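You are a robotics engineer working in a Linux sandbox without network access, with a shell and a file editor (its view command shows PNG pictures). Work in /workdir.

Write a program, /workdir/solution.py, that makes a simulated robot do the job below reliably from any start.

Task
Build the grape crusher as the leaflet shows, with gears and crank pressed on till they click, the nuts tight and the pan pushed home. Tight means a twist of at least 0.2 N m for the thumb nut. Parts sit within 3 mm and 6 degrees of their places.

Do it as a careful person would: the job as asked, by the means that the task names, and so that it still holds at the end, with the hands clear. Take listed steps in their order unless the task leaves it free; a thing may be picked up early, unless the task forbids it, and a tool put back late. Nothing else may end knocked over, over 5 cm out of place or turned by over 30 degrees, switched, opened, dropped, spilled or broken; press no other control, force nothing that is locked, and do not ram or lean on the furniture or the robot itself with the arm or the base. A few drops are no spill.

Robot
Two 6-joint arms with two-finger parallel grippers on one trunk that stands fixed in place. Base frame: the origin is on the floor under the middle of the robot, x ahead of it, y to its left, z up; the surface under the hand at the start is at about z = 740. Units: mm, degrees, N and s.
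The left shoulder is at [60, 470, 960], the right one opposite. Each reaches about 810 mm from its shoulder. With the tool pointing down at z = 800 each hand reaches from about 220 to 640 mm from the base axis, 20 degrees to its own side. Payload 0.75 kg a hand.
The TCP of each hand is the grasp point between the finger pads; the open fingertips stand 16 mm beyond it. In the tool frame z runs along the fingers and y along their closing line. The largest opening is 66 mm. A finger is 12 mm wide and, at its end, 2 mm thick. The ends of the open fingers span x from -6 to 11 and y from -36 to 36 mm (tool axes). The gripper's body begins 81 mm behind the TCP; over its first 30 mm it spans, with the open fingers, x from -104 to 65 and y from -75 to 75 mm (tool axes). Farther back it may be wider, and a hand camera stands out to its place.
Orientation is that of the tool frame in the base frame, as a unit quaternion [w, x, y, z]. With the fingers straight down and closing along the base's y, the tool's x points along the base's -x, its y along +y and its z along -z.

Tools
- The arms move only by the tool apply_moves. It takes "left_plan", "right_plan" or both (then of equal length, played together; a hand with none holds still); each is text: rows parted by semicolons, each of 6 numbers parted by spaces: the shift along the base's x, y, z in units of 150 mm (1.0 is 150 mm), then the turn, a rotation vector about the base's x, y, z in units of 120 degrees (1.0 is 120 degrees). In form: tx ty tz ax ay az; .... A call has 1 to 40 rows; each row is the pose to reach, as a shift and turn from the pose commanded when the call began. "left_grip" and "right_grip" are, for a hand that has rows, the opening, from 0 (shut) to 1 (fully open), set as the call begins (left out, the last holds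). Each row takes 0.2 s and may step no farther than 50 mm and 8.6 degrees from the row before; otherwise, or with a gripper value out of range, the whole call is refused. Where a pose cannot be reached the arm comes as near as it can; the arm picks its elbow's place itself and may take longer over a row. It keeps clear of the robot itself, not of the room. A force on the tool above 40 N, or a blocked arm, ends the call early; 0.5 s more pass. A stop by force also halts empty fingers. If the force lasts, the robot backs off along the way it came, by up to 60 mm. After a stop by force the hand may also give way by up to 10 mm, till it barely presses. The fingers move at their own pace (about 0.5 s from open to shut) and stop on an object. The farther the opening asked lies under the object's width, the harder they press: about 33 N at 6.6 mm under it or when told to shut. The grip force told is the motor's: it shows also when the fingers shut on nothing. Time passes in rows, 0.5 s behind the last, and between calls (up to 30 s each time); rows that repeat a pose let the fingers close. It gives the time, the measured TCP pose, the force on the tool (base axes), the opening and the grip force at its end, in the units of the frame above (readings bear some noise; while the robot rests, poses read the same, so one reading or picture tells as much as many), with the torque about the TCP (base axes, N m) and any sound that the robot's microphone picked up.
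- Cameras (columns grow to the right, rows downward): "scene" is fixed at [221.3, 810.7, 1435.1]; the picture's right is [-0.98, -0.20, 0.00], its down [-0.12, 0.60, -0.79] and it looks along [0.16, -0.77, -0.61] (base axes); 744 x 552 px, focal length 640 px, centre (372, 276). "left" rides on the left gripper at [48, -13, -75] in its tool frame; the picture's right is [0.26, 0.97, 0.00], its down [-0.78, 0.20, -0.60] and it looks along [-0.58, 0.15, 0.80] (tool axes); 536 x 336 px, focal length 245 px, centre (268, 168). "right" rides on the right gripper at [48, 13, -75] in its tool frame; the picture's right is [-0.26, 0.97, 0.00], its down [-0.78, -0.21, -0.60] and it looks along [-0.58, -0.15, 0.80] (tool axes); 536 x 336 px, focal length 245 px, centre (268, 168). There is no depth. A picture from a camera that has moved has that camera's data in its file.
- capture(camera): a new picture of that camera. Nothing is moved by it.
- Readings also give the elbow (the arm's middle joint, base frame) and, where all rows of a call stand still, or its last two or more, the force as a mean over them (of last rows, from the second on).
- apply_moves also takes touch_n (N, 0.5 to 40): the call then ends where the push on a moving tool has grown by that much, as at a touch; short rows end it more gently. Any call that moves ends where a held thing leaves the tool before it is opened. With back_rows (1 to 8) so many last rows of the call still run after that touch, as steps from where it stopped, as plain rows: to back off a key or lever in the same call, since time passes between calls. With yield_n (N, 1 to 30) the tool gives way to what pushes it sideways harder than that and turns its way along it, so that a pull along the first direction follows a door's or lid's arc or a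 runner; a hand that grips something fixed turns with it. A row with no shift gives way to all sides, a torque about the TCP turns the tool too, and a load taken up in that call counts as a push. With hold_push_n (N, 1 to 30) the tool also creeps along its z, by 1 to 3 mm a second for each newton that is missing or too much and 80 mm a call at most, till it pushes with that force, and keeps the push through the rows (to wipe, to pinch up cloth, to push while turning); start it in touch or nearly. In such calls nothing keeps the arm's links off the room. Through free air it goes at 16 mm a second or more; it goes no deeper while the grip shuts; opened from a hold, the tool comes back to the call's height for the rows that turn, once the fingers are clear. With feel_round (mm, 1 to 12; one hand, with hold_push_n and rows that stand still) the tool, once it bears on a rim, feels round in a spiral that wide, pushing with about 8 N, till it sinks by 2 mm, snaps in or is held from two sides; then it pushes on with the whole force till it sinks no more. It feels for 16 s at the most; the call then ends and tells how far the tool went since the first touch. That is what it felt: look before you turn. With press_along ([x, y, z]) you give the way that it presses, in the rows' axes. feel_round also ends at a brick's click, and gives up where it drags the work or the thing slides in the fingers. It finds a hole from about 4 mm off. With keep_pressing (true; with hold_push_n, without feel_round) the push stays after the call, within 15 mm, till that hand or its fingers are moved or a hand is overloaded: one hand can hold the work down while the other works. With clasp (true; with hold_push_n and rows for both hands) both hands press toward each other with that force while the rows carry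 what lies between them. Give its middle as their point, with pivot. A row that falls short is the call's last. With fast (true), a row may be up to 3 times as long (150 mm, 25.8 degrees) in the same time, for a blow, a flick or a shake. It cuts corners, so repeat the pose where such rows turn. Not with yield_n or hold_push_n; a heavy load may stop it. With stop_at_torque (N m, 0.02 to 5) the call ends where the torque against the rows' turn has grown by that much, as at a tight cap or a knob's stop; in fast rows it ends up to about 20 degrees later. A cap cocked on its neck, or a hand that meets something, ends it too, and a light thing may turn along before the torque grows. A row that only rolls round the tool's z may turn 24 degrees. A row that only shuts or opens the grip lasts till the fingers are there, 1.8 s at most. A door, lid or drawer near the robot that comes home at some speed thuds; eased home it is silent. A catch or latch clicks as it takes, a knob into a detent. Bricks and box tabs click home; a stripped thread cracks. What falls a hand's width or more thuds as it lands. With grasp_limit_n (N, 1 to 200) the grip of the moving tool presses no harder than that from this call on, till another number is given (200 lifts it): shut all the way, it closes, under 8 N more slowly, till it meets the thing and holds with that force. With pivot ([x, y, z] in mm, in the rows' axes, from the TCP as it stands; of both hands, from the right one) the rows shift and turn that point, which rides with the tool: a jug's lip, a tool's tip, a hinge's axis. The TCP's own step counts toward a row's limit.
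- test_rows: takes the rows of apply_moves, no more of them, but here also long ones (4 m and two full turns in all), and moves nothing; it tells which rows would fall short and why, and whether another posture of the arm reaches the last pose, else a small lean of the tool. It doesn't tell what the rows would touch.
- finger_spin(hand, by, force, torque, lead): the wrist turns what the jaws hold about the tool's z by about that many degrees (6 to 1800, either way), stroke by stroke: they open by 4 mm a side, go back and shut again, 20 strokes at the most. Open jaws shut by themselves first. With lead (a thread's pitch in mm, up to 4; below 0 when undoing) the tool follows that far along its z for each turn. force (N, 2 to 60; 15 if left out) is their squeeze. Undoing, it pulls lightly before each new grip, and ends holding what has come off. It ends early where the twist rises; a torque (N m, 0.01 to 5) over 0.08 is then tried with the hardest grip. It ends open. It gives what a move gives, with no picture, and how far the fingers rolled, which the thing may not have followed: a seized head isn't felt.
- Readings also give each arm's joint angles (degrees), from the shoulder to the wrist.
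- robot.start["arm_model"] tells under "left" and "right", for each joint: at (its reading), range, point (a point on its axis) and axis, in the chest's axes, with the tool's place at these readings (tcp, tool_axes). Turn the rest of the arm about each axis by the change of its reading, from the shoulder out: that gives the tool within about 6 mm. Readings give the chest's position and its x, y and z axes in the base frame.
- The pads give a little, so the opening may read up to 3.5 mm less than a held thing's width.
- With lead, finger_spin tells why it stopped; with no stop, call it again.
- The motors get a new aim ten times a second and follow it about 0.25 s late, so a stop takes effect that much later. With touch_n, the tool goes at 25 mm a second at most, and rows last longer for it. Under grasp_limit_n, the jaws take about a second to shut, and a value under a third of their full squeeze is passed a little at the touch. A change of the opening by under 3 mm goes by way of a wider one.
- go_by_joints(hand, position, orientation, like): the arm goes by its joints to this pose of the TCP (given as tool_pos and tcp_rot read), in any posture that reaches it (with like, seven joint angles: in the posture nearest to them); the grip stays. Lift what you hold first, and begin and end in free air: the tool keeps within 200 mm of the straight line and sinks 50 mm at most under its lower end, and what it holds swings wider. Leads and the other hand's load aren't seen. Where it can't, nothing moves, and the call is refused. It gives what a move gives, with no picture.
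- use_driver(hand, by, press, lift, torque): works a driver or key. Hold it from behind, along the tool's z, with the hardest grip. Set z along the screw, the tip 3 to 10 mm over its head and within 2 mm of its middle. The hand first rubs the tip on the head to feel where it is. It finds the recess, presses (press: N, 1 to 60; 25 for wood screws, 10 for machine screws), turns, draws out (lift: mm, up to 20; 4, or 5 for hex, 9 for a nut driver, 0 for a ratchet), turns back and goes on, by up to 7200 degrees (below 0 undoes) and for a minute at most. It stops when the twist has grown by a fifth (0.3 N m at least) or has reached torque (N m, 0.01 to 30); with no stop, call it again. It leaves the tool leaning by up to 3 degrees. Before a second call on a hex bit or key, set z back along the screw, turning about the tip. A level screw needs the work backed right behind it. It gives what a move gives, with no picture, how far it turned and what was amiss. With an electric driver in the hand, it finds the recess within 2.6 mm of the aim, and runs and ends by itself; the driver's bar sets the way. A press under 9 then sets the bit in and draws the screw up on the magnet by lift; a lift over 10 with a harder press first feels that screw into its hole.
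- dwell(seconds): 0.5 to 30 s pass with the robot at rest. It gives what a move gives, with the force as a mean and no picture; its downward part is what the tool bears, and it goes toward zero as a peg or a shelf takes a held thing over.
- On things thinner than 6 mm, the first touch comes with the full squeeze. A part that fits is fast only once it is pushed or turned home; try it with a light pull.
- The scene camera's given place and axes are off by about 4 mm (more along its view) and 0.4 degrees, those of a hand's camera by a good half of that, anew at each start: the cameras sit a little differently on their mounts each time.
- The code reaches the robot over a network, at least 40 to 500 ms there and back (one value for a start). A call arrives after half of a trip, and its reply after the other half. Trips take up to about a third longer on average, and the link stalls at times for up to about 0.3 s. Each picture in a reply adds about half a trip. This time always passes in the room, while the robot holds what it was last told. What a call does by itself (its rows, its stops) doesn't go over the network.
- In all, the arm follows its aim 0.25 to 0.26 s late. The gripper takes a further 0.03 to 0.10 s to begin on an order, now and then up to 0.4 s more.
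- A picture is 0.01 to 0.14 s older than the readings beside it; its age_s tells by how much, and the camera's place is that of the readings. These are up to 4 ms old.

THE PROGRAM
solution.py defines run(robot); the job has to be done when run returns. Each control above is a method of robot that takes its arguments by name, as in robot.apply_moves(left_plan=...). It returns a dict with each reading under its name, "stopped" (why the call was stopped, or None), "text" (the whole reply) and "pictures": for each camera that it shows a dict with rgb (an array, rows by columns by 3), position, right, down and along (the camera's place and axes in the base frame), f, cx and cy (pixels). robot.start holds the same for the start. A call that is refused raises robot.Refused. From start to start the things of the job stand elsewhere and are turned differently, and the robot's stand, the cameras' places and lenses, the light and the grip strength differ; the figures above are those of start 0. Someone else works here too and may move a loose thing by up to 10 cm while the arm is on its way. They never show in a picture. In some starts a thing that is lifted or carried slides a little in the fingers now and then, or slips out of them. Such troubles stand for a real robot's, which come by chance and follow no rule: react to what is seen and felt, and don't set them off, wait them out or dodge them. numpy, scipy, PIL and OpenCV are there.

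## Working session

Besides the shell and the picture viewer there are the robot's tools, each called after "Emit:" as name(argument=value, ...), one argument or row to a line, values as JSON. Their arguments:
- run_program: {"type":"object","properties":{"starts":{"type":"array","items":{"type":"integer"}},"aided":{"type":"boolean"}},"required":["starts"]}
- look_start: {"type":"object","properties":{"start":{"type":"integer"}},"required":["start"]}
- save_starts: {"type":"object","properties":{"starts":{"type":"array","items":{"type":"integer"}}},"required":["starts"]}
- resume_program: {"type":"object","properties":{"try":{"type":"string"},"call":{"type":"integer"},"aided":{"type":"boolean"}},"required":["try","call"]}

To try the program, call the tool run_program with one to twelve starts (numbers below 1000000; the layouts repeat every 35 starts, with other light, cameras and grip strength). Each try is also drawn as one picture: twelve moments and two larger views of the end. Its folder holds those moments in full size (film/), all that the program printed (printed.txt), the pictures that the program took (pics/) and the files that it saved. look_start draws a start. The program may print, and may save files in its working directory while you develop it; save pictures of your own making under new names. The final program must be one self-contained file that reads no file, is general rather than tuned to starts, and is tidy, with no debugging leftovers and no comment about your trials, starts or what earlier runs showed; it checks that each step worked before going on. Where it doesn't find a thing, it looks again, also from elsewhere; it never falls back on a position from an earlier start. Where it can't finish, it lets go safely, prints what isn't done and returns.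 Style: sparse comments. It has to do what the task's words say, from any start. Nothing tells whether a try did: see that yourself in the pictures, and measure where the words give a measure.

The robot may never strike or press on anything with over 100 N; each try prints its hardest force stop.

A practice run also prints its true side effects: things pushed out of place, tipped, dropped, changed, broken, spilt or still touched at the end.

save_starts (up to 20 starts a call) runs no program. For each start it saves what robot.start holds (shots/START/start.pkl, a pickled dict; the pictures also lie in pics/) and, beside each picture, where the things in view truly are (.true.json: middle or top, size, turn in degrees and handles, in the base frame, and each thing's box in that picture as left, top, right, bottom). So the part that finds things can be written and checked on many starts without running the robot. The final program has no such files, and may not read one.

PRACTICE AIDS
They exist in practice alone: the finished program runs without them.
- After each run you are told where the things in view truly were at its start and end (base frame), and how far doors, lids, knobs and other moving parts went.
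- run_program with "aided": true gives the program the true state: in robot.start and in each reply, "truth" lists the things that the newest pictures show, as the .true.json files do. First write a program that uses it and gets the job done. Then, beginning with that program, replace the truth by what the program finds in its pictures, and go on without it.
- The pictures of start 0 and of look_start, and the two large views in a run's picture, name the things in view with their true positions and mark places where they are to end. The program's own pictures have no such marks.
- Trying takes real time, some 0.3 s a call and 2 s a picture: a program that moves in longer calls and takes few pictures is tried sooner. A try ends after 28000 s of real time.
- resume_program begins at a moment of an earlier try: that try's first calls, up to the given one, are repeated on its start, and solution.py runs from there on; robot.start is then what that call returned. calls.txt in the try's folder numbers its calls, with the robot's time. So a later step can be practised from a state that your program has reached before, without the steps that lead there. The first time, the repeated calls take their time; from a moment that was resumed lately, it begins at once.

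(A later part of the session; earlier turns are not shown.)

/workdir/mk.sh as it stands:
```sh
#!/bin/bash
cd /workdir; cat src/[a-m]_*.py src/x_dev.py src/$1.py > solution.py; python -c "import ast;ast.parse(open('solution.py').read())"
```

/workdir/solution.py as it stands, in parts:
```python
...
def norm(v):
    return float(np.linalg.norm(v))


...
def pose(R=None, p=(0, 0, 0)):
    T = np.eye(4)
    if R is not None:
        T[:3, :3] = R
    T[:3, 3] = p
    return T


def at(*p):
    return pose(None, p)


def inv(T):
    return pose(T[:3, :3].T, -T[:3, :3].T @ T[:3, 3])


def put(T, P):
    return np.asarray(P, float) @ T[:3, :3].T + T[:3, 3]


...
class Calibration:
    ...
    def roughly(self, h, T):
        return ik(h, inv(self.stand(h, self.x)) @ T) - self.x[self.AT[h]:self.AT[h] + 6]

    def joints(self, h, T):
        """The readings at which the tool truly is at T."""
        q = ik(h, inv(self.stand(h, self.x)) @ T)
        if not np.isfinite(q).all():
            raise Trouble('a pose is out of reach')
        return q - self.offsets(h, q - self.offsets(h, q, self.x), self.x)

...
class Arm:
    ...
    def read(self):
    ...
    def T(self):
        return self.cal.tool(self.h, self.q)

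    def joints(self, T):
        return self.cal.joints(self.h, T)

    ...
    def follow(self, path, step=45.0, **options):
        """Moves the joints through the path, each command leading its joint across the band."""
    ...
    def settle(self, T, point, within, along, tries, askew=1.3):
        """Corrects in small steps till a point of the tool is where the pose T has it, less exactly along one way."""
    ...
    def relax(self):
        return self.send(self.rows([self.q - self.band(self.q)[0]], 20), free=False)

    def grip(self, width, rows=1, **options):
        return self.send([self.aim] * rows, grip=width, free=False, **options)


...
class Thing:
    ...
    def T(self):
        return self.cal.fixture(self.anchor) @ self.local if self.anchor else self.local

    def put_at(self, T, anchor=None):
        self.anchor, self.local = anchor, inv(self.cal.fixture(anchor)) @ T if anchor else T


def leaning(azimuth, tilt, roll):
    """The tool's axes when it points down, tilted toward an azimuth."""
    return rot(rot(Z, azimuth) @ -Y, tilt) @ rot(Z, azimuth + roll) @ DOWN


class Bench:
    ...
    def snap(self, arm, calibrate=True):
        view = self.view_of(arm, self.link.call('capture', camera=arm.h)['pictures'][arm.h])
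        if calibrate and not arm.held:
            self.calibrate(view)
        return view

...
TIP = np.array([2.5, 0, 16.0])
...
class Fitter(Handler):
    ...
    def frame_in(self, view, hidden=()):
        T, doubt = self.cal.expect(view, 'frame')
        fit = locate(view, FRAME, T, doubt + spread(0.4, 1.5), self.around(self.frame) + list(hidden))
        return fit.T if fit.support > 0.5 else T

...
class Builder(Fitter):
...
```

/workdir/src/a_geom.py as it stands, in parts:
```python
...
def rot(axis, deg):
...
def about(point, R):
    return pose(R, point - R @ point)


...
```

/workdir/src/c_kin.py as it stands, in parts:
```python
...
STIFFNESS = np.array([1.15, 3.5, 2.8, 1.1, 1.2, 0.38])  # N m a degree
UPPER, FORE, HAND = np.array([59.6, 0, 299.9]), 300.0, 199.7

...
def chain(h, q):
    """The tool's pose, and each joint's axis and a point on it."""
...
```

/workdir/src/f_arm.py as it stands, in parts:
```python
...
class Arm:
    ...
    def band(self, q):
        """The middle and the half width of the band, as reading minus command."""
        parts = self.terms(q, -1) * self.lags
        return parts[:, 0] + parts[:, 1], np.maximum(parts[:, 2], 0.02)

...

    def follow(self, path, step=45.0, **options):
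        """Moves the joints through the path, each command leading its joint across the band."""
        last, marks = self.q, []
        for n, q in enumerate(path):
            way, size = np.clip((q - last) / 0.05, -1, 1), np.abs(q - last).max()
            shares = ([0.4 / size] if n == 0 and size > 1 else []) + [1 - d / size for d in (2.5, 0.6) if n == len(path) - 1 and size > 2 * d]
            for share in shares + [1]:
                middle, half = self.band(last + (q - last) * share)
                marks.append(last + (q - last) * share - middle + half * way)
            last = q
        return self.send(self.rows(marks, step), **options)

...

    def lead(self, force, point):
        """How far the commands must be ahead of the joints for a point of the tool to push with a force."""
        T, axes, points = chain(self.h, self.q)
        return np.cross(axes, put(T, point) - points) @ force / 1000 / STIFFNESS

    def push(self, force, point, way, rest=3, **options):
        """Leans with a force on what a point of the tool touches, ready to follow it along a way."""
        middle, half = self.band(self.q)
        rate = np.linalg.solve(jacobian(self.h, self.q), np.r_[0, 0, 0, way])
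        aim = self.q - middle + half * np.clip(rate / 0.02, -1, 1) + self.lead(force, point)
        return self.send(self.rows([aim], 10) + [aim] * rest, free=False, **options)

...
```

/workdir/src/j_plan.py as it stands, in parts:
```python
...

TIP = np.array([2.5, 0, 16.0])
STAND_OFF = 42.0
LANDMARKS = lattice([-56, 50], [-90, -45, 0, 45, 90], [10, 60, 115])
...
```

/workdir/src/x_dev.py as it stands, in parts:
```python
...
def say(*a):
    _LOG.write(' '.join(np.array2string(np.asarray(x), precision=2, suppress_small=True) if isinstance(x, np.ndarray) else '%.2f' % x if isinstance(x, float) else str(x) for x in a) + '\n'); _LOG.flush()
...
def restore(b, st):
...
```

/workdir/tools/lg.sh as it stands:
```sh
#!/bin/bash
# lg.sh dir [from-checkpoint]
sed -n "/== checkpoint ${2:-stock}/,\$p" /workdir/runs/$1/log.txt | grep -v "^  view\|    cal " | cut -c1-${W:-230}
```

Emit:
run_program(
  starts=[9,14,3],
  aided=true,
)

```text
start 9: the program crashed; ended at 132 s after 49 calls; force stops 0; side effects: none; picture: runs/025_start9/film.png
truly, at the start (base frame, mm): mash pan middle [363.0, 454.0, 773.0], turned -3.0 degrees; bearing block middle [291.0, 40.0, 748.0], turned -92.0 degrees; bearing block middle [398.0, -54.0, 748.0], turned -119.0 degrees; bearing block middle [373.0, 136.0, 748.0], turned 26.0 degrees; bearing block middle [533.0, 130.0, 748.0], turned -22.0 degrees; short shaft roller middle [454.0, -194.0, 776.0], turned -90.0 degrees; long shaft roller middle [444.0, -264.0, 776.0], turned -90.0 degrees; clamp bar middle [649.0, -172.0, 749.0], turned -90.0 degrees; clamp bar middle [559.0, -468.0, 749.0], turned -20.0 degrees; hopper middle [587.0, 362.0, 776.0], turned -103.0 degrees; gear middle [502.0, -330.0,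 795.0], turned -90.0 degrees; gear middle [502.0, -394.0, 795.0], turned -90.0 degrees; crank middle [413.0, 254.0, 798.0], turned -97.0 degrees; thumb nut middle [697.0, -256.0, 748.0], turned 110.0 degrees; thumb nut middle [316.0, -375.0, 748.0], turned 0.0 degrees; thumb nut middle [301.0, -188.0, 748.0], turned -58.0 degrees
truly, at the end (base frame, mm): mash pan middle [363.0, 454.0, 773.0], turned -3.0 degrees; bearing block middle [291.0, 40.0, 748.0], turned -92.0 degrees; bearing block middle [398.0, -54.0, 748.0], turned -119.0 degrees; bearing block middle [373.0, 136.0, 748.0], turned 26.0 degrees; bearing block middle [533.0, 130.0, 748.0], turned -22.0 degrees; short shaft roller middle [454.0, -194.0, 776.0], turned -90.0 degrees; long shaft roller middle [444.0, -264.0, 776.0], turned -90.0 degrees; clamp bar middle [649.0, -172.0, 749.0], turned -90.0 degrees; clamp bar middle [559.0, -468.0, 749.0], turned -20.0 degrees; hopper middle [587.0, 362.0, 776.0], turned -103.0 degrees; gear middle [502.0, -330.0, 795.0], turned -90.0 degrees; gear middle [502.0, -394.0, 795.0], turned -90.0 degrees; crank middle [413.0, 254.0, 798.0], turned -97.0 degrees; thumb nut middle [697.0, -256.0, 748.0], turned 110.0 degrees; thumb nut middle [316.0, -375.0, 748.0], turned 0.0 degrees; thumb nut middle [301.0, -188.0, 748.0], turned -58.0 degrees
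Traceback (most recent call last):
  File "solution.py", line 2134, in run
    arm, local = b.offer(nut, goals)
                 ~~~~~~~^^^^^^^^^^^^
  File "solution.py", line 1936, in offer
    leave = self.fetch(thing, goals)
  File "solution.py", line 1791, in fetch
    raise Trouble('no grasp gets a %s to its place' % thing.kind)
<run_path>.Trouble: no grasp gets a nut to its place

start 14: the program ran to its end; ended at 239 s after 80 calls; force stops 0; side effects: crusher nut0 is still touched; picture: runs/025_start14/film.png
truly, at the start (base frame, mm): mash pan middle [410.0, 359.0, 773.0], turned -89.0 degrees; bearing block middle [444.0, 443.0, 748.0], turned -16.0 degrees; bearing block middle [348.0, 112.0, 748.0], turned -169.0 degrees; bearing block middle [596.0, 209.0, 759.0], turned -98.0 degrees; bearing block middle [406.0, 111.0, 748.0], turned -1.0 degrees; short shaft roller middle [467.0, -220.0, 776.0], turned -91.0 degrees; long shaft roller middle [456.0, -289.0, 776.0], turned -91.0 degrees; clamp bar middle [589.0, -320.0, 760.0], turned -91.0 degrees; clamp bar middle [693.0, -300.0, 750.0], turned 155.0 degrees; hopper middle [653.0, 336.0, 774.0], turned 148.0 degrees; gear middle [513.0, -356.0, 795.0], turned -91.0 degrees; gear middle [512.0, -420.0, 795.0], turned -91.0 degrees; crank middle [410.0, 192.0, 798.0], turned -89.0 degrees; thumb nut middle [321.0, -257.0, 748.0], turned 90.0 degrees; thumb nut middle [304.0, -316.0, 748.0], turned 81.0 degrees; thumb nut middle [336.0, -465.0, 748.0], turned 31.0 degrees
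truly, at the end (base frame, mm): mash pan middle [410.0, 359.0, 773.0], turned -89.0 degrees; bearing block middle [348.0, 112.0, 748.0], turned -169.0 degrees; bearing block middle [596.0, 209.0, 759.0], turned -98.0 degrees; bearing block middle [406.0, 111.0, 748.0], turned -1.0 degrees; short shaft roller middle [467.0, -220.0, 776.0], turned -91.0 degrees; long shaft roller middle [456.0, -289.0, 776.0], turned -91.0 degrees; clamp bar middle [589.0, -320.0, 760.0], turned -91.0 degrees; clamp bar middle [693.0, -300.0, 750.0], turned 155.0 degrees; hopper middle [653.0, 336.0, 774.0], turned 148.0 degrees; gear middle [513.0, -356.0, 795.0], turned -91.0 degrees; gear middle [512.0, -420.0, 795.0], turned -91.0 degrees; crank middle [410.0, 192.0, 798.0], turned -89.0 degrees; thumb nut middle [304.0, -316.0, 748.0], turned 81.0 degrees; thumb nut middle [336.0, -465.0, 748.0], turned 31.0 degrees; thumb nut middle [572.0, -463.0, 751.0], turned -18.0 degrees; crusher frame middle [513.0, -3.0, 811.0], turned -91.0 degrees

start 3: the program crashed; ended at 130 s after 48 calls; force stops 0; side effects: none; picture: runs/025_start3/film.png
truly, at the start (base frame, mm): mash pan middle [439.0, 346.0, 773.0], turned -170.0 degrees; bearing block middle [454.0, 457.0, 748.0], turned 70.0 degrees; bearing block middle [561.0, 184.0, 759.0], turned 154.0 degrees; bearing block middle [437.0, 135.0, 748.0], turned -99.0 degrees; bearing block middle [600.0, 135.0, 748.0], turned 73.0 degrees; short shaft roller middle [449.0, -205.0, 776.0], turned -90.0 degrees; long shaft roller middle [439.0, -275.0, 776.0], turned -90.0 degrees; clamp bar middle [693.0, -351.0, 749.0], turned -75.0 degrees; clamp bar middle [628.0, -219.0, 760.0], turned -92.0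 degrees; hopper middle [661.0, 331.0, 774.0], turned 42.0 degrees; gear middle [498.0, -341.0, 795.0], turned -90.0 degrees; gear middle [498.0, -405.0, 795.0], turned -90.0 degrees; crank middle [416.0, 203.0, 798.0], turned -90.0 degrees; thumb nut middle [589.0, -353.0, 759.0], turned 19.0 degrees; thumb nut middle [301.0, -421.0, 748.0], turned 129.0 degrees; thumb nut middle [394.0, -74.0, 748.0], turned 25.0 degrees
truly, at the end (base frame, mm): mash pan middle [439.0, 346.0, 773.0], turned -170.0 degrees; bearing block middle [454.0, 457.0, 748.0], turned 70.0 degrees; bearing block middle [561.0, 184.0, 759.0], turned 154.0 degrees; bearing block middle [437.0, 135.0, 748.0], turned -99.0 degrees; bearing block middle [600.0, 135.0, 748.0], turned 73.0 degrees; short shaft roller middle [449.0, -205.0, 776.0], turned -90.0 degrees; long shaft roller middle [439.0, -275.0, 776.0], turned -90.0 degrees; clamp bar middle [693.0, -351.0, 749.0], turned -75.0 degrees; clamp bar middle [628.0, -219.0, 760.0], turned -92.0 degrees; hopper middle [661.0, 331.0, 774.0], turned 42.0 degrees; gear middle [498.0, -341.0, 795.0], turned -90.0 degrees; gear middle [498.0, -405.0, 795.0], turned -90.0 degrees; crank middle [416.0, 203.0, 798.0], turned -90.0 degrees; thumb nut middle [589.0, -353.0, 759.0], turned 19.0 degrees; thumb nut middle [301.0, -421.0, 748.0], turned 129.0 degrees; thumb nut middle [394.0, -74.0, 748.0], turned 25.0 degrees
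Traceback (most recent call last):
  File "solution.py", line 2134, in run
    arm, local = b.offer(nut, goals)
                 ~~~~~~~^^^^^^^^^^^^
  File "solution.py", line 1936, in offer
    leave = self.fetch(thing, goals)
  File "solution.py", line 1791, in fetch
    raise Trouble('no grasp gets a %s to its place' % thing.kind)
<run_path>.Trouble: no grasp gets a nut to its place
```

```bash
cd /workdir && W=700 tools/lg.sh 025_start14 | python -c "
import sys,re
for l in sys.stdin:
    if l.startswith('[{'): print([(m) for m in re.findall(r\"'centre': (\[[^\]]*\])\",l)], re.findall(r\"'yaw': ([-\d.]+)\",l))
    elif re.match(r'(left_|right_|chest)',l) and 'right_tool' not in l and 'wrist' not in l: pass
    else: print(l.rstrip()[:400])
" | head -90
```

```text
== checkpoint stock call 46 t 94.60
  plan nut loose [ 576.18 -457.89  750.02] inf []
  plan nut loose [ 306.54 -313.72  747.47] inf []
  plan nut loose [ 322.39 -254.03  747.23] inf []
  plan nut loose [ 340.12 -462.36  748.68] inf []
  inspect ('nut',) [ 322.39 -254.03  747.23] -> nut [ 321.1  -254.68  746.89] [0.   0.01 1.  ] 0.70 0.85
  plan nut loose [ 321.1  -254.68  746.89] inf []
  plan nut loose [ 321.1  -254.68  746.89] 3.31 [('start:r/w25/lean0', 'table:r/w25/lean0'), ('table:l/w25/lean0', 'goal:l/w25/lean0')]
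  close_on nut width 23.10 of 25.80 miss [-0.73  0.66 -0.19  0.59  0.11 -0.68] [-2.  -2.5 -0.3]
  plan nut held [ 321.07 -254.3   746.04] 0.53 [('start:r/w25/lean0', 'goal:r/w25/lean0')]
local [-50. -80. 150.]
    line_up 0 miss [ -1.37   1.94 -25.42] turn [ 0.14 -0.16  1.65]
    line_up 1 miss [ 0.85 -2.11 -6.81] turn [0.15 0.22 0.82]
slid 4.52 [ 0.32 -0.98 -0.26 -0.29  0.02 -9.48] [5.3 4.3 6.9]
['[478.0, -80.0, 882.0]', '[304.0, -316.0, 748.0]', '[336.0, -465.0, 748.0]', '[572.0, -463.0, 751.0]'] ['-63.0', '81.0', '31.0', '-18.0']
== checkpoint on call 78 t 162.00
  STOP finger_spin the grip shut on nothing
time: 238.7
left_wrist_torque: [-0.01, -0.03, -0.01]
right_tool_pos: [485.1, -72.7, 901.0]
right_wrist_torque: [0.09, -0.04, 0.01]
fingers rolled: 330.0
strokes: 4
stopped: the grip shut on nothing
tool [-41.92 -67.27 145.75] [-3.  -2.1 -1.3] [ 0.09 -0.04  0.01]
['[475.0, -82.0, 881.0]', '[304.0, -316.0, 748.0]', '[336.0, -465.0, 748.0]', '[572.0, -463.0, 751.0]'] ['-82.0', '81.0', '31.0', '-18.0']
```

```bash
cd /workdir && grep view runs/025_start14/log.txt | tail -4; cat tools/sv.py; S=2 C=2 python tools/sv.py 025_start14 $(grep view runs/025_start14/log.txt | tail -2 | awk '{print $2}') -p; cat runs/025_start14/calls.txt | tail -22 | cut -c1-200
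```

```text
  view 25 right t 148.10 call 63
  view 26 right t 150.10 call 65
  view 27 right t 162.00 call 78
  view 28 right t 238.70 call 80
"sv.py dir n1 n2 ... : sheet of saved views with the believed things drawn"
exec(open('/workdir/tools/dev2.py').read())
d=sys.argv[1]; ims=[]; plain='-p' in sys.argv; s=float(os.environ.get('S',1.3))
ALL={**SHAPES,**FIXTURES,'leaflet':LEAFLET}
for n in [a for a in sys.argv[2:] if a!='-p']:
    v=loadv('/workdir/runs/%s/v%03d.pkl'%(d,int(n))); r=v.rec
    items=[(ALL[k],T) for k,st,T in r['things'] if st!='held' and k in SHAPES]
    if r['hold']: items.append((SHAPES[r['hold'][0]],v.cal.tool(v.hand,v.q)@r['hold'][1]))
    im=cv2.resize(v.rgb,None,fx=s,fy=s,interpolation=cv2.INTER_CUBIC)
    if not plain:
        for sh,T in items:
            i,_=sh.seen(put(inv(T),v.eye)); P=put(T,sh.P[i]); P=P[put(inv(v.T),P)[:,2]>10]
            for u,w in (v.project(P)+.5)*s-.5:
                if 0<=u<im.shape[1]-1 and 0<=w<im.shape[0]-1: im[int(round(w)),int(round(u))]=(255,0,255)
    im=np.ascontiguousarray(im[::-1,::-1]); cv2.putText(im,str(n),(5,20),0,.6,(255,255,0),2); ims.append(im)
c=int(os.environ.get('C',2))
while len(ims)%c: ims.append(ims[0]*0)
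Image.fromarray(np.vstack([np.hstack(ims[i:i+c]) for i in range(0,len(ims),c)])).save('/tmp/o.png')
59 139.9 s apply_moves
60 140.1 s capture
61 145.2 s apply_moves
62 148.1 s apply_moves
63 148.3 s capture
64 150.1 s apply_moves
65 150.3 s capture
66 151.9 s apply_moves
67 152.8 s apply_moves
68 153.9 s apply_moves
69 155.0 s apply_moves
70 155.8 s apply_moves
71 156.7 s apply_moves
72 157.6 s apply_moves
73 158.5 s apply_moves
74 159.3 s apply_moves
75 160.2 s apply_moves
76 161.1 s apply_moves
77 162.0 s apply_moves
78 162.1 s capture
79 238.7 s finger_spin
80 238.9 s capture
```

View /tmp/o.png

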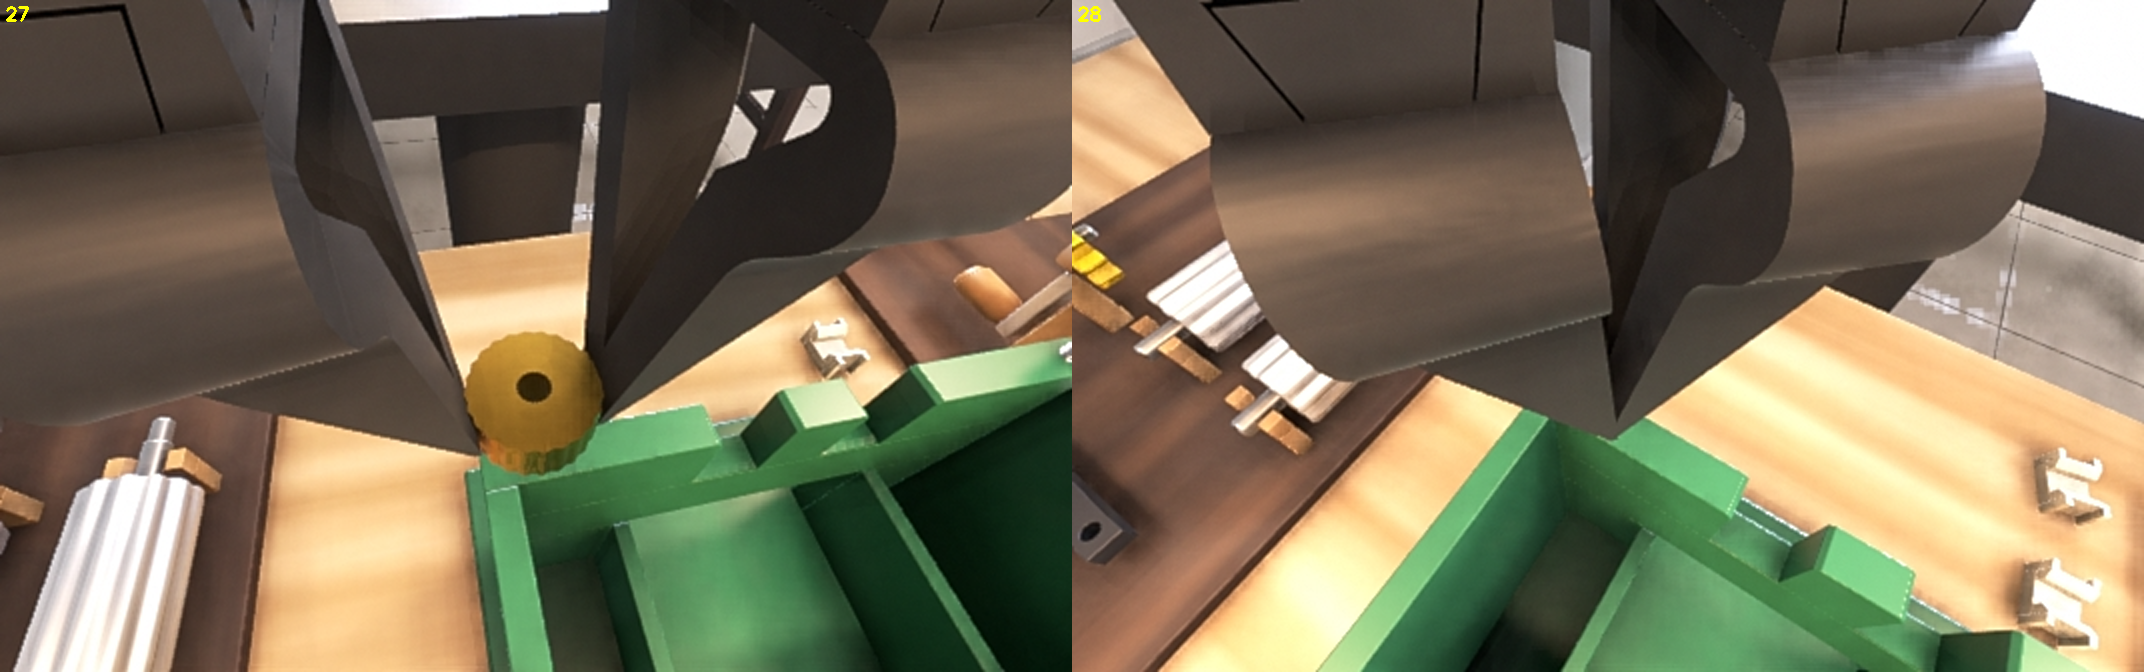

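```bash
cd /workdir && cat > tools/st.sh <<'E'
#!/bin/bash
# st.sh test dir ck [extra python lines] : build a resume solution
cd /workdir
python - "$2" "$3" > /tmp/state.py <<'P'
import sys,base64,pickle
raw=open('/workdir/runs/%s/ck_%s.pkl'%(sys.argv[1],sys.argv[2]),'rb').read()
print('\nSTATE = %r\nAFTER = %r'%(base64.b64encode(raw),sys.argv[2]))
print('resume at call',pickle.loads(raw)['n'],file=sys.stderr)
P
cat src/[a-n]_*.py src/x_dev.py src/$1.py /tmp/state.py > solution.py; echo "$4" >> solution.py; python -c "import ast;ast.parse(open('solution.py').read())"
E
chmod +x tools/st.sh; sed -i 's/\[a-m\]/[a-n]/' mk.sh tools/dev2.py
cat >> src/x_dev.py <<'E'
def truth(b, name):
    return [(t['centre'], t['yaw'], t.get('tilt')) for t in b.link.truth or [] if name in t['name'] and norm(np.array(t['centre'][:2]) - b.frame.T[:2, 3]) < 150]
def resumed(robot):
    import base64
    b = Builder(robot); restore(b, pickle.loads(base64.b64decode(STATE))); return b
E
cat > src/t11.py <<'E'

def run(robot):
    b = resumed(robot)
    arm = b.arms['right']
    F = b.frame.T
    nut = arm.held
    stud = put(F, [-50, -80, 142])
    arm.relax()
    arm.grip(36); arm.held = None; nut.state = 'built'; nut.put_at(at(*stud), 'frame')
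    v = b.snap(arm, False); say(truth(b, 'nut'))
    F = b.frame_in(v); stud = put(F, [-50, -80, 142])
    def place(az, z):
        R = leaning(az, 0, 0)
        return pose(R, stud + Z * (z + 2.5 - 4) - R @ TIP)
    azs = np.arange(-180, 181, 5.0)
    q = b.cal.roughly('right', np.array([place(a, 0) for a in azs]))
    mid = azs[np.nanargmin(np.abs(q[:, 5] - arm.q[5]))]
    mid = azs[np.nanargmin(np.abs(q[:, 5]))] if abs(arm.q[5]) < 60 else mid
    say('mid', mid, arm.q)
    z = 0
    now = azs[np.nanargmin(np.abs(q[:, 5] - arm.q[5]))]
    for k in range(26):
        arm.follow([arm.joints(place(a, z)) for a in np.linspace(now, mid + 60, 12)], grip=36)
        arm.settle(place(mid + 60, z), TIP, 0.8, Z, 2)
        arm.grip(0)
        w = arm.width
        stop = arm.follow([arm.joints(place(a, z)) for a in np.linspace(mid + 60, mid - 60, 13)[1:]], free=False)
        now = mid - 60
        e, Fo, M = arm.aim - arm.q, arm.force, arm.torque
        p = put(inv(F) @ arm.T, TIP)
        arm.grip(36)
        v = b.snap(arm, False)
        say(k, 'w', w, 'e', e, 'F', Fo, 'M', M, 'tip', p, truth(b, 'nut'), stop)
        t = truth(b, 'nut')
        if t: z = t[0][0][2] - 882
        if abs(e[5]) > 2.5: break
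E
tools/st.sh t11 025_start14 on
```

```text
resume at call 78
```

Emit:
resume_program(
  try="025_start14",
  call=78,
  aided=true,
)

```text
start 14: the program ran to its end; ended at 861 s after 275 calls; force stops 4, the hardest at 44 N; side effects: crusher base is still touched; picture: runs/026_start14/film.png
truly, at the start (base frame, mm): mash pan middle [410.0, 359.0, 773.0], turned -89.0 degrees; bearing block middle [444.0, 443.0, 748.0], turned -16.0 degrees; bearing block middle [348.0, 112.0, 748.0], turned -169.0 degrees; bearing block middle [596.0, 209.0, 759.0], turned -98.0 degrees; bearing block middle [406.0, 111.0, 748.0], turned -1.0 degrees; short shaft roller middle [467.0, -220.0, 776.0], turned -91.0 degrees; long shaft roller middle [456.0, -289.0, 776.0], turned -91.0 degrees; clamp bar middle [589.0, -320.0, 760.0], turned -91.0 degrees; clamp bar middle [693.0, -300.0, 750.0], turned 155.0 degrees; hopper middle [653.0, 336.0, 774.0], turned 148.0 degrees; gear middle [513.0, -356.0, 795.0], turned -91.0 degrees; gear middle [512.0, -420.0, 795.0], turned -91.0 degrees; crank middle [410.0, 192.0, 798.0], turned -89.0 degrees; thumb nut middle [321.0, -257.0, 748.0], turned 90.0 degrees; thumb nut middle [304.0, -316.0, 748.0], turned 81.0 degrees; thumb nut middle [336.0, -465.0, 748.0], turned 31.0 degrees
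truly, at the end (base frame, mm): mash pan middle [410.0, 359.0, 773.0], turned -89.0 degrees; bearing block middle [444.0, 443.0, 748.0], turned -16.0 degrees; bearing block middle [348.0, 112.0, 748.0], turned -169.0 degrees; bearing block middle [596.0, 209.0, 759.0], turned -98.0 degrees; bearing block middle [382.0, 104.0, 748.0], turned -24.0 degrees; short shaft roller middle [471.0, -229.0, 776.0], turned -92.0 degrees; long shaft roller middle [459.0, -299.0, 776.0], turned -92.0 degrees; clamp bar middle [593.0, -331.0, 760.0], turned -92.0 degrees; clamp bar middle [694.0, -306.0, 750.0], turned 160.0 degrees; hopper middle [653.0, 336.0, 774.0], turned 148.0 degrees; gear middle [515.0, -367.0, 795.0], turned -92.0 degrees; gear middle [513.0, -431.0, 795.0], turned -92.0 degrees; crank middle [410.0, 192.0, 798.0], turned -89.0 degrees; thumb nut middle [304.0, -316.0, 748.0], turned 81.0 degrees; thumb nut middle [336.0, -465.0, 748.0], turned 31.0 degrees; thumb nut middle [572.0, -472.0, 751.0], turned -19.0 degrees
```

```bash
cd /workdir && grep -v "view\|cal " runs/026_start14/log.txt | cut -c1-230
```

```text
[([478.0, -80.0, 882.0], -63.0, 0)]
mid -175.00 [  42.92   48.84   44.84   -0.     85.44 -142.03]
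  TEXT 82 right hand out of reach, approached as far as the arm can: row 9 (row 9: joint 6 at its end (1 is at the shoulder); short by 2.0 mm and 6.0 degrees)
0 w 25.00 e [-0.02 -1.38  0.08  0.13 -0.04 -0.05] F [3.7 3.  0.3] M [-0.05  0.03  0.05] tip [-47.86 -78.28 144.08] [([478.0, -80.0, 882.0], 175.0, 0)] None
  TEXT 94 right hand out of reach, approached as far as the arm can: row 20 (row 20: joint 6 at its end (1 is at the shoulder); short by 3.0 mm and 6.0 degrees)
1 w 23.20 e [ 0.07 -0.81 -0.5   0.13 -0.37  0.04] F [-8.5 -7.9  0. ] M [ 0.19 -0.04  0.08] tip [-49.6  -80.12 143.13] [([478.0, -80.0, 882.0], 56.0, 0)] None
  TEXT 106 right hand out of reach, approached as far as the arm can: row 19 (row 19: joint 6 at its end (1 is at the shoulder); short by 4.0 mm and 6.0 degrees)
2 w 24.60 e [-0.28 -0.94 -0.64 -0.12 -0.18  0.35] F [-8.3 -6.7 -1. ] M [ 0.17 -0.11  0.06] tip [-53.65 -77.79 134.6 ] [([476.0, -81.0, 882.0], -77.0, 0)] None
  TEXT 118 right hand out of reach, approached as far as the arm can: row 19 (row 19: joint 6 at its end (1 is at the shoulder); short by 4.0 mm and 6.0 degrees)
3 w 24.80 e [-0.08 -1.06 -0.38  0.13 -0.52  0.64] F [-8.9 -7.5 -2.1] M [ 0.07 -0.24  0.11] tip [-51.45 -80.78 134.78] [([477.0, -81.0, 882.0], 159.0, 0)] None
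  TEXT 130 right hand out of reach, approached as far as the arm can: row 19 (row 19: joint 6 at its end (1 is at the shoulder); short by 3.0 mm and 6.0 degrees)
4 w 24.80 e [ 0.06 -0.15  0.18  0.07 -1.27  0.28] F [-11.3 -10.4   8.8] M [ 0.01 -0.07  0.05] tip [-50.39 -81.49 142.49] [([477.0, -81.0, 882.0], 40.0, 0)] None
  TEXT 141 right hand out of reach, approached as far as the arm can: row 20 (row 20: joint 6 at its end (1 is at the shoulder); short by 3.0 mm and 6.0 degrees)
5 w 23.10 e [-0.14 -0.75 -0.69 -0.18 -0.03  0.47] F [1.3 2.2 6.3] M [-0.02  0.09  0.07] tip [-52.4  -79.19 137.88] [([477.0, -81.0, 882.0], -78.0, 0)] None
  TEXT 153 right hand out of reach, approached as far as the arm can: row 19 (row 19: joint 6 at its end (1 is at the shoulder); short by 3.0 mm and 6.0 degrees)
6 w 24.60 e [ 0.12 -0.16 -0.26  0.11 -0.77  0.43] F [-5.7 -5.9  5.5] M [ 0.08 -0.07  0.09] tip [-50.21 -81.83 143.02] [([477.0, -81.0, 882.0], 147.0, 0)] None
  TEXT 165 right hand out of reach, approached as far as the arm can: row 19 (row 19: joint 6 at its end (1 is at the shoulder); short by 3.0 mm and 6.0 degrees)
7 w 24.70 e [-0.06 -0.94 -0.63  0.09 -0.27  0.19] F [-1.7 -1.2  2. ] M [0.04 0.12 0.07] tip [-51.62 -81.2  136.47] [([476.0, -81.0, 882.0], 12.0, 0)] None
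  TEXT 177 right hand out of reach, approached as far as the arm can: row 19 (row 19: joint 6 at its end (1 is at the shoulder); short by 3.0 mm and 6.0 degrees)
8 w 24.50 e [ 0.1  -0.46 -1.77  0.1   0.41  0.42] F [-9.8 -8.3 -2.7] M [ 0.1  -0.22  0.08] tip [-50.79 -82.24 135.39] [([476.0, -81.0, 882.0], -123.0, 0)] None
  TEXT 189 right hand out of reach, approached as far as the arm can: row 19 (row 19: joint 6 at its end (1 is at the shoulder); short by 3.0 mm and 6.0 degrees)
9 w 24.40 e [ 0.21 -0.66 -1.03  0.12 -0.42  0.55] F [-5.8 -7.4 -0.8] M [-0.06 -0.03  0.04] tip [-49.74 -83.1  146.83] [([477.0, -81.0, 882.0], 102.0, 0)] None
  TEXT 201 right hand out of reach, approached as far as the arm can: row 19 (row 19: joint 6 at its end (1 is at the shoulder); short by 3.0 mm and 6.0 degrees)
10 w 24.70 e [ 0.24 -0.63 -1.15  0.14 -0.21  0.4 ] F [0.8 0.2 2.9] M [-0.15  0.07  0.07] tip [-50.06 -82.55 140.59] [([477.0, -81.0, 882.0], -35.0, 0)] None
  TEXT 213 right hand out of reach, approached as far as the arm can: row 19 (row 19: joint 6 at its end (1 is at the shoulder); short by 3.0 mm and 6.0 degrees)
11 w 24.60 e [ 0.13 -0.8  -0.74  0.2  -0.58  0.21] F [-10.7  -9.6  -1.6] M [ 0.2  -0.13  0.08] tip [-50.81 -82.07 140.78] [([477.0, -81.0, 882.0], -168.0, 0)] None
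  TEXT 224 right hand out of reach, approached as far as the arm can: row 19 (row 19: joint 6 at its end (1 is at the shoulder); short by 3.0 mm and 6.0 degrees)
12 w 24.10 e [ 0.04 -0.82 -0.64  0.04 -0.4   0.47] F [-7.1 -8.  -0.8] M [ 0.02 -0.05  0.04] tip [-51.29 -80.86 142.47] [([476.0, -81.0, 882.0], 58.0, 0)] None
  TEXT 235 right hand out of reach, approached as far as the arm can: row 19 (row 19: joint 6 at its end (1 is at the shoulder); short by 3.0 mm and 6.0 degrees)
13 w 24.90 e [ 0.04 -0.77 -0.78  0.2   0.07  0.05] F [ 1.3  1.6 -0.5] M [-0.03  0.08  0.04] tip [-48.64 -80.1  145.84] [([558.0, 31.0, 761.0], 29.0, 48)] None
  STOP apply_moves stopped in row 4 (right hand): the force on the tool passed its limit at 40 N (the readings are from after the stop); the commanded pose is now the me
  STOP apply_moves stopped in row 4 (right hand): the force on the tool passed its limit at 44 N (the readings are from after the stop); the commanded pose is now the me
  STOP apply_moves stopped in row 13 (right hand): the arm was blocked (hand on something outside); the commanded pose is now the measured one
14 w 0.00 e [0. 0. 0. 0. 0. 0.] F [-4.5 -6.1 -3.1] M [ 0.47 -0.08  0.44] tip [-50.33 -34.23  95.63] [([567.0, 40.0, 761.0], 9.0, 45)] stopped in row 13 (right hand): the arm was blocked (hand on something outside); the commanded p
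  TEXT 256 right hand out of reach, approached as far as the arm can: row 5 (row 5: joint 6 at its end (1 is at the shoulder); short by 2.0 mm and 6.0 degrees)
  TEXT 263 right hand out of reach, approached as far as the arm can: row 5 (row 5: joint 6 at its end (1 is at the shoulder); short by 3.0 mm and 3.0 degrees)
15 w 0.00 e [-0.02 -0.04 -0.05 -0.05  0.26 -0.  ] F [1.7 3.3 6.1] M [-0.11  0.04  0.03] tip [-45.43 -68.28  40.44] [([514.0, -9.0, 761.0], 15.0, 45)] out of reach
  STOP apply_moves stopped in row 12 (right hand): the force on the tool passed its limit at 40 N (the readings are from after the stop); the commanded pose is now the m
  STOP apply_moves stopped in row 10 (right hand): the arm was blocked (hand on something outside); the commanded pose is now the measured one
  TEXT 270 right hand out of reach, approached as far as the arm can: row 5 (row 5: joint 6 at its end (1 is at the shoulder); short by 4.0 mm and 4.0 degrees)
16 w 0.00 e [ 0.    0.02 -0.04 -0.03 -0.08 -0.09] F [-2.9 -1.7  9.8] M [ 0.17 -0.58 -0.07] tip [-45.02 -93.13  25.91] [([535.0, -66.0, 761.0], -16.0, 45)] out of reach
  STOP apply_moves stopped in row 13 (right hand): the arm was blocked (hand on something outside); the commanded pose is now the measured one
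  STOP apply_moves stopped in row 5 (right hand): the force on the tool passed its limit at 40 N (the readings are from after the stop); the commanded pose is now the me
  TEXT 278 right hand out of reach, approached as far as the arm can: row 5 (row 5: joint 6 at its end (1 is at the shoulder); short by 2.0 mm and 5.0 degrees)
17 w 0.00 e [-0.02 -0.01  0.03  0.01 -0.03 -0.04] F [-1.4 -0.3  9.2] M [-0.06  0.16  0.02] tip [-33.04 -90.6   26.3 ] [([529.0, -52.0, 761.0], 14.0, 45)] out of reach
  TEXT 282 right hand out of reach, approached as far as the arm can: row 1 (row 1: joint 6 at its end (1 is at the shoulder); short by 14.0 mm and 2.0 degrees)
  TEXT 284 right hand out of reach, approached as far as the arm can: row 1 (row 1: joint 6 at its end (1 is at the shoulder); short by 10.0 mm and 2.0 degrees)
  TEXT 287 right hand out of reach, approached as far as the arm can: row 1 (row 1: joint 6 at its end (1 is at the shoulder); short by 9.0 mm and 2.0 degrees)
18 w 0.10 e [-0.01 -0.03  0.05  0.01 -0.07 -0.05] F [-0.1  0.5  8.9] M [-0.23  0.   -0.1 ] tip [-36.61 -84.8   26.44] [([529.0, -52.0, 761.0], 14.0, 45)] out of reach
  TEXT 291 right hand out of reach, approached as far as the arm can: row 1 (row 1: joint 6 at its end (1 is at the shoulder); short by 26.0 mm and 4.0 degrees)
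  TEXT 293 right hand out of reach, approached as far as the arm can: row 1 (row 1: joint 6 at its end (1 is at the shoulder); short by 21.0 mm and 4.0 degrees)
  TEXT 296 right hand out of reach, approached as far as the arm can: row 1 (row 1: joint 6 at its end (1 is at the shoulder); short by 20.0 mm and 4.0 degrees)
19 w 0.00 e [-0.01 -0.01  0.02 -0.   -0.03 -0.  ] F [-2.2 -2.  10. ] M [-0.2  -0.15 -0.11] tip [-38.39 -84.95  25.95] [([529.0, -52.0, 761.0], 14.0, 45)] out of reach
  TEXT 300 right hand out of reach, approached as far as the arm can: row 1 (row 1: joint 6 at its end (1 is at the shoulder); short by 27.0 mm and 4.0 degrees)
  TEXT 302 right hand out of reach, approached as far as the arm can: row 1 (row 1: joint 6 at its end (1 is at the shoulder); short by 13.0 mm and 4.0 degrees)
  TEXT 305 right hand out of reach, approached as far as the arm can: row 1 (row 1: joint 6 at its end (1 is at the shoulder); short by 14.0 mm and 4.0 degrees)
20 w 0.00 e [-0.01  0.    0.02 -0.   -0.04 -0.  ] F [-1.5 -1.8  9.1] M [-0.16 -0.14 -0.08] tip [-38.7  -85.43  25.91] [([529.0, -52.0, 761.0], 14.0, 45)] out of reach
  TEXT 309 right hand out of reach, approached as far as the arm can: row 1 (row 1: joint 6 at its end (1 is at the shoulder); short by 30.0 mm and 4.0 degrees)
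  TEXT 311 right hand out of reach, approached as far as the arm can: row 1 (row 1: joint 6 at its end (1 is at the shoulder); short by 14.0 mm and 4.0 degrees)
  TEXT 314 right hand out of reach, approached as far as the arm can: row 1 (row 1: joint 6 at its end (1 is at the shoulder); short by 14.0 mm and 4.0 degrees)
21 w 0.10 e [0. 0. 0. 0. 0. 0.] F [-2.4 -1.6  8.4] M [ 0.07 -0.24 -0.09] tip [-39.9  -86.08  25.68] [([529.0, -52.0, 761.0], 14.0, 45)] out of reach
  TEXT 318 right hand out of reach, approached as far as the arm can: row 1 (row 1: joint 6 at its end (1 is at the shoulder); short by 25.0 mm and 4.0 degrees)
  TEXT 320 right hand out of reach, approached as far as the arm can: row 1 (row 1: joint 6 at its end (1 is at the shoulder); short by 13.0 mm and 4.0 degrees)
  TEXT 323 right hand out of reach, approached as far as the arm can: row 1 (row 1: joint 6 at its end (1 is at the shoulder); short by 13.0 mm and 4.0 degrees)
22 w 0.00 e [ 0.   -0.01  0.02  0.   -0.03  0.  ] F [-2.2 -1.4  9. ] M [ 0.07 -0.37 -0.07] tip [-40.65 -86.72  26.  ] [([529.0, -52.0, 761.0], 14.0, 45)] out of reach
  TEXT 327 right hand out of reach, approached as far as the arm can: row 1 (row 1: joint 6 at its end (1 is at the shoulder); short by 27.0 mm and 4.0 degrees)
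  TEXT 329 right hand out of reach, approached as far as the arm can: row 1 (row 1: joint 6 at its end (1 is at the shoulder); short by 14.0 mm and 4.0 degrees)
  TEXT 332 right hand out of reach, approached as far as the arm can: row 1 (row 1: joint 6 at its end (1 is at the shoulder); short by 14.0 mm and 4.0 degrees)
23 w 0.00 e [-0.01  0.03 -0.06 -0.    0.03 -0.  ] F [-2.7 -1.   9.7] M [ 0.11 -0.46 -0.07] tip [-41.63 -87.34  26.1 ] [([529.0, -52.0, 761.0], 14.0, 45)] out of reach
  TEXT 336 right hand out of reach, approached as far as the arm can: row 1 (row 1: joint 6 at its end (1 is at the shoulder); short by 26.0 mm and 4.0 degrees)
  TEXT 338 right hand out of reach, approached as far as the arm can: row 1 (row 1: joint 6 at its end (1 is at the shoulder); short by 13.0 mm and 4.0 degrees)
  TEXT 341 right hand out of reach, approached as far as the arm can: row 1 (row 1: joint 6 at its end (1 is at the shoulder); short by 14.0 mm and 4.0 degrees)
24 w 0.00 e [-0.    0.02 -0.05 -0.    0.03 -0.  ] F [-2.  -1.5  7.7] M [ 0.2  -0.44 -0.05] tip [-42.81 -88.31  26.59] [([529.0, -52.0, 761.0], 14.0, 45)] out of reach
  TEXT 345 right hand out of reach, approached as far as the arm can: row 1 (row 1: joint 6 at its end (1 is at the shoulder); short by 27.0 mm and 4.0 degrees)
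  TEXT 347 right hand out of reach, approached as far as the arm can: row 1 (row 1: joint 6 at its end (1 is at the shoulder); short by 14.0 mm and 4.0 degrees)
  TEXT 350 right hand out of reach, approached as far as the arm can: row 1 (row 1: joint 6 at its end (1 is at the shoulder); short by 13.0 mm and 4.0 degrees)
25 w 0.10 e [-0.01  0.01 -0.01 -0.   -0.   -0.  ] F [-2.3 -1.1  9.4] M [ 0.14 -0.45 -0.09] tip [-43.71 -89.27  26.83] [([529.0, -52.0, 761.0], 14.0, 45)] out of reach
```

```bash
cd /workdir && python - <<'E'
s=open('src/f_arm.py').read()
s=s.replace('''    def follow(self, path, step=45.0, **options):
        """Moves the joints through the path, each command leading its joint across the band."""''','''    def follow(self, path, step=45.0, force=0 * Z, **options):
        """Moves the joints through the path, each command leading its joint across the band and by a force to push with."""''')
s=s.replace('''                middle, half = self.band(last + (q - last) * share)
                marks.append(last + (q - last) * share - middle + half * way)''','''                via = last + (q - last) * share
                middle, half = self.band(via)
                marks.append(via - middle + half * way + self.lead(via, force))''')
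s=s.replace('''    def lead(self, force, point):
        """How far the commands must be ahead of the joints for a point of the tool to push with a force."""
        T, axes, points = chain(self.h, self.q)''','''    def lead(self, q, force, point=TIP):
        """How far the commands must be ahead of the joints for a point of the tool to push with a force."""
        T, axes, points = chain(self.h, q)''')
s=s.replace("self.lead(force, point)","self.lead(self.q, force, point)")
open('src/f_arm.py','w').write(s)
s=open('src/j_plan.py').read()
s=s.replace("TIP = np.array([2.5, 0, 16.0])\n","")
open('src/j_plan.py','w').write(s)
s=open('src/c_kin.py').read()
s=s.replace("UPPER, FORE, HAND =","TIP = np.array([2.5, 0, 16.0])\nUPPER, FORE, HAND =")
open('src/c_kin.py','w').write(s)
E
cat > src/t11.py <<'E'

def run(robot):
    b = resumed(robot)
    arm = b.arms['right']
    F = b.frame.T
    nut = arm.held
    stud = put(F, [-50, -80, 142])
    def place(az, z):
        R = leaning(az, 0, 0)
        return pose(R, stud + Z * (z + 2.5 - 4) - R @ TIP)
    z = 0
    lo, hi = -175 - 280, -175
    for k in range(12):
        if k:
            arm.follow([arm.joints(place(a, z)) for a in np.linspace(lo, hi, 28)], grip=36)
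            arm.settle(place(hi, z), TIP, 0.8, Z, 2)
            arm.grip(0)
        w = arm.width
        p0 = put(inv(F) @ arm.T, TIP)
        if w < 20: break
        if k == 0:
            T0 = arm.T
            path = [arm.joints(about(stud, rot(Z, -a)) @ T0) for a in np.linspace(0, 280, 29)[1:]]
        else:
            path = [arm.joints(place(a, z)) for a in np.linspace(hi, lo, 29)[1:]]
        stop = arm.follow(path, free=False, force=-Z * (7 if k < 3 else 0))
        e, Fo, M = arm.aim - arm.q, arm.force, arm.torque
        p = put(inv(F) @ arm.T, TIP)
        arm.relax()
        arm.grip(36); arm.held = None; nut.state = 'built'; nut.put_at(at(*stud), 'frame')
        v = b.snap(arm, False)
        t = truth(b, 'nut')
        say(k, 'w', w, 'e', e, 'F', Fo, 'M', M, 'tip', p0, p, t, stop)
        if not t or norm(np.array(t[0][0]) - stud) > 25 or stop: break
        z = t[0][0][2] - 882
        if abs(e[5]) > 2.5: break
E
tools/st.sh t11 025_start14 on
```

```text
resume at call 78
```

Emit:
resume_program(
  try="025_start14",
  call=78,
  aided=true,
)

```text
start 14: the program ran to its end; ended at 414 s after 79 calls; force stops 0; side effects: none; picture: runs/027_start14/film.png
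truly, at the start (base frame, mm): mash pan middle [410.0, 359.0, 773.0], turned -89.0 degrees; bearing block middle [444.0, 443.0, 748.0], turned -16.0 degrees; bearing block middle [348.0, 112.0, 748.0], turned -169.0 degrees; bearing block middle [596.0, 209.0, 759.0], turned -98.0 degrees; bearing block middle [406.0, 111.0, 748.0], turned -1.0 degrees; short shaft roller middle [467.0, -220.0, 776.0], turned -91.0 degrees; long shaft roller middle [456.0, -289.0, 776.0], turned -91.0 degrees; clamp bar middle [589.0, -320.0, 760.0], turned -91.0 degrees; clamp bar middle [693.0, -300.0, 750.0], turned 155.0 degrees; hopper middle [653.0, 336.0, 774.0], turned 148.0 degrees; gear middle [513.0, -356.0, 795.0], turned -91.0 degrees; gear middle [512.0, -420.0, 795.0], turned -91.0 degrees; crank middle [410.0, 192.0, 798.0], turned -89.0 degrees; thumb nut middle [321.0, -257.0, 748.0], turned 90.0 degrees; thumb nut middle [304.0, -316.0, 748.0], turned 81.0 degrees; thumb nut middle [336.0, -465.0, 748.0], turned 31.0 degrees
truly, at the end (base frame, mm): mash pan middle [410.0, 359.0, 773.0], turned -89.0 degrees; bearing block middle [444.0, 443.0, 748.0], turned -16.0 degrees; bearing block middle [348.0, 112.0, 748.0], turned -169.0 degrees; bearing block middle [596.0, 209.0, 759.0], turned -98.0 degrees; bearing block middle [406.0, 111.0, 748.0], turned -1.0 degrees; short shaft roller middle [467.0, -220.0, 776.0], turned -91.0 degrees; long shaft roller middle [456.0, -289.0, 776.0], turned -91.0 degrees; clamp bar middle [589.0, -320.0, 760.0], turned -91.0 degrees; clamp bar middle [693.0, -300.0, 750.0], turned 155.0 degrees; hopper middle [653.0, 336.0, 774.0], turned 148.0 degrees; gear middle [513.0, -356.0, 795.0], turned -91.0 degrees; gear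 middle [512.0, -420.0, 795.0], turned -91.0 degrees; crank middle [410.0, 192.0, 798.0], turned -89.0 degrees; thumb nut middle [478.0, -80.0, 876.0], turned -59.0 degrees; thumb nut middle [304.0, -316.0, 748.0], turned 81.0 degrees; thumb nut middle [336.0, -465.0, 748.0], turned 31.0 degrees
```

```bash
cd /workdir && grep -v "view\|cal " runs/027_start14/log.txt | cut -c1-260
```

```text
0 w 23.30 e [ 0.18 -0.91 -0.05  0.08  0.35  0.21] F [-1.1 -1.   1.9] M [ 0.09 -0.2   0.03] tip [-50.85 -80.02 138.3 ] [-50.98 -80.44 136.56] [([478.0, -80.0, 881.0], 16.0, 0)] None
1 w 24.20 e [ 0.05 -0.83 -0.72  0.01  0.96  0.44] F [6.3 3.8 3. ] M [ 0.03 -0.07  0.07] tip [-50.13 -80.13 138.93] [-50.75 -79.46 136.98] [([478.0, -80.0, 880.0], 108.0, 0)] None
2 w 24.20 e [ 0.11 -1.08  0.2  -0.06  0.2   0.39] F [3.  2.7 2.3] M [ 0.16 -0.2   0.07] tip [-50.21 -80.   136.93] [-50.51 -79.21 134.89] [([478.0, -80.0, 880.0], -162.0, 0)] None
3 w 23.40 e [ 0.04 -1.76 -0.29 -0.24  0.26  0.64] F [-4.5 -4.8 -8.1] M [ 0.16 -0.18  0.09] tip [-48.06 -79.96 141.64] [-50.61 -77.44 140.56] [([478.0, -80.0, 879.0], -72.0, 0)] None
4 w 23.90 e [ 0.09 -2.26 -0.31 -0.17  0.18  0.48] F [ 4.4  3.8 -4.7] M [0.02 0.02 0.06] tip [-49.87 -79.93 136.87] [-50.86 -78.84 136.26] [([478.0, -80.0, 878.0], 17.0, 0)] None
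5 w 23.20 e [ 0.06 -2.5  -0.17 -0.03 -0.1   0.31] F [ 3.9  3.5 -2.6] M [ 0.18 -0.14  0.1 ] tip [-50.97 -80.26 135.67] [-50.9  -80.14 134.83] [([478.0, -80.0, 877.0], 107.0, 0)] None
6 w 23.40 e [ 0.25 -2.45 -0.02 -0.05 -0.3   0.53] F [1.4 0.4 1.4] M [ 0.15 -0.22  0.07] tip [-51.49 -80.29 134.82] [-50.9  -80.83 133.94] [([478.0, -80.0, 877.0], -163.0, 0)] None
7 w 24.20 e [-0.05 -2.02 -0.68 -0.02  0.67  1.07] F [ 8.8  8.3 -0.4] M [-0.07  0.03  0.51] tip [-50.54 -80.06 135.69] [-50.54 -77.82 134.94] [([478.0, -80.0, 876.0], -63.0, 0)] None
  STOP apply_moves stopped in row 17 (right hand): the held thing left the tool; the commanded pose is now the measured one
8 w 23.10 e [0. 0. 0. 0. 0. 0.] F [2.1 2.4 0.5] M [-0.01  0.06 -0.03] tip [-48.68 -80.12 135.5 ] [-39.24 -97.4  134.6 ] [([478.0, -80.0, 876.0], -59.0, 0)] stopped in row 17 (right hand): the held thing left the tool; the commanded pose is now the measured one
```

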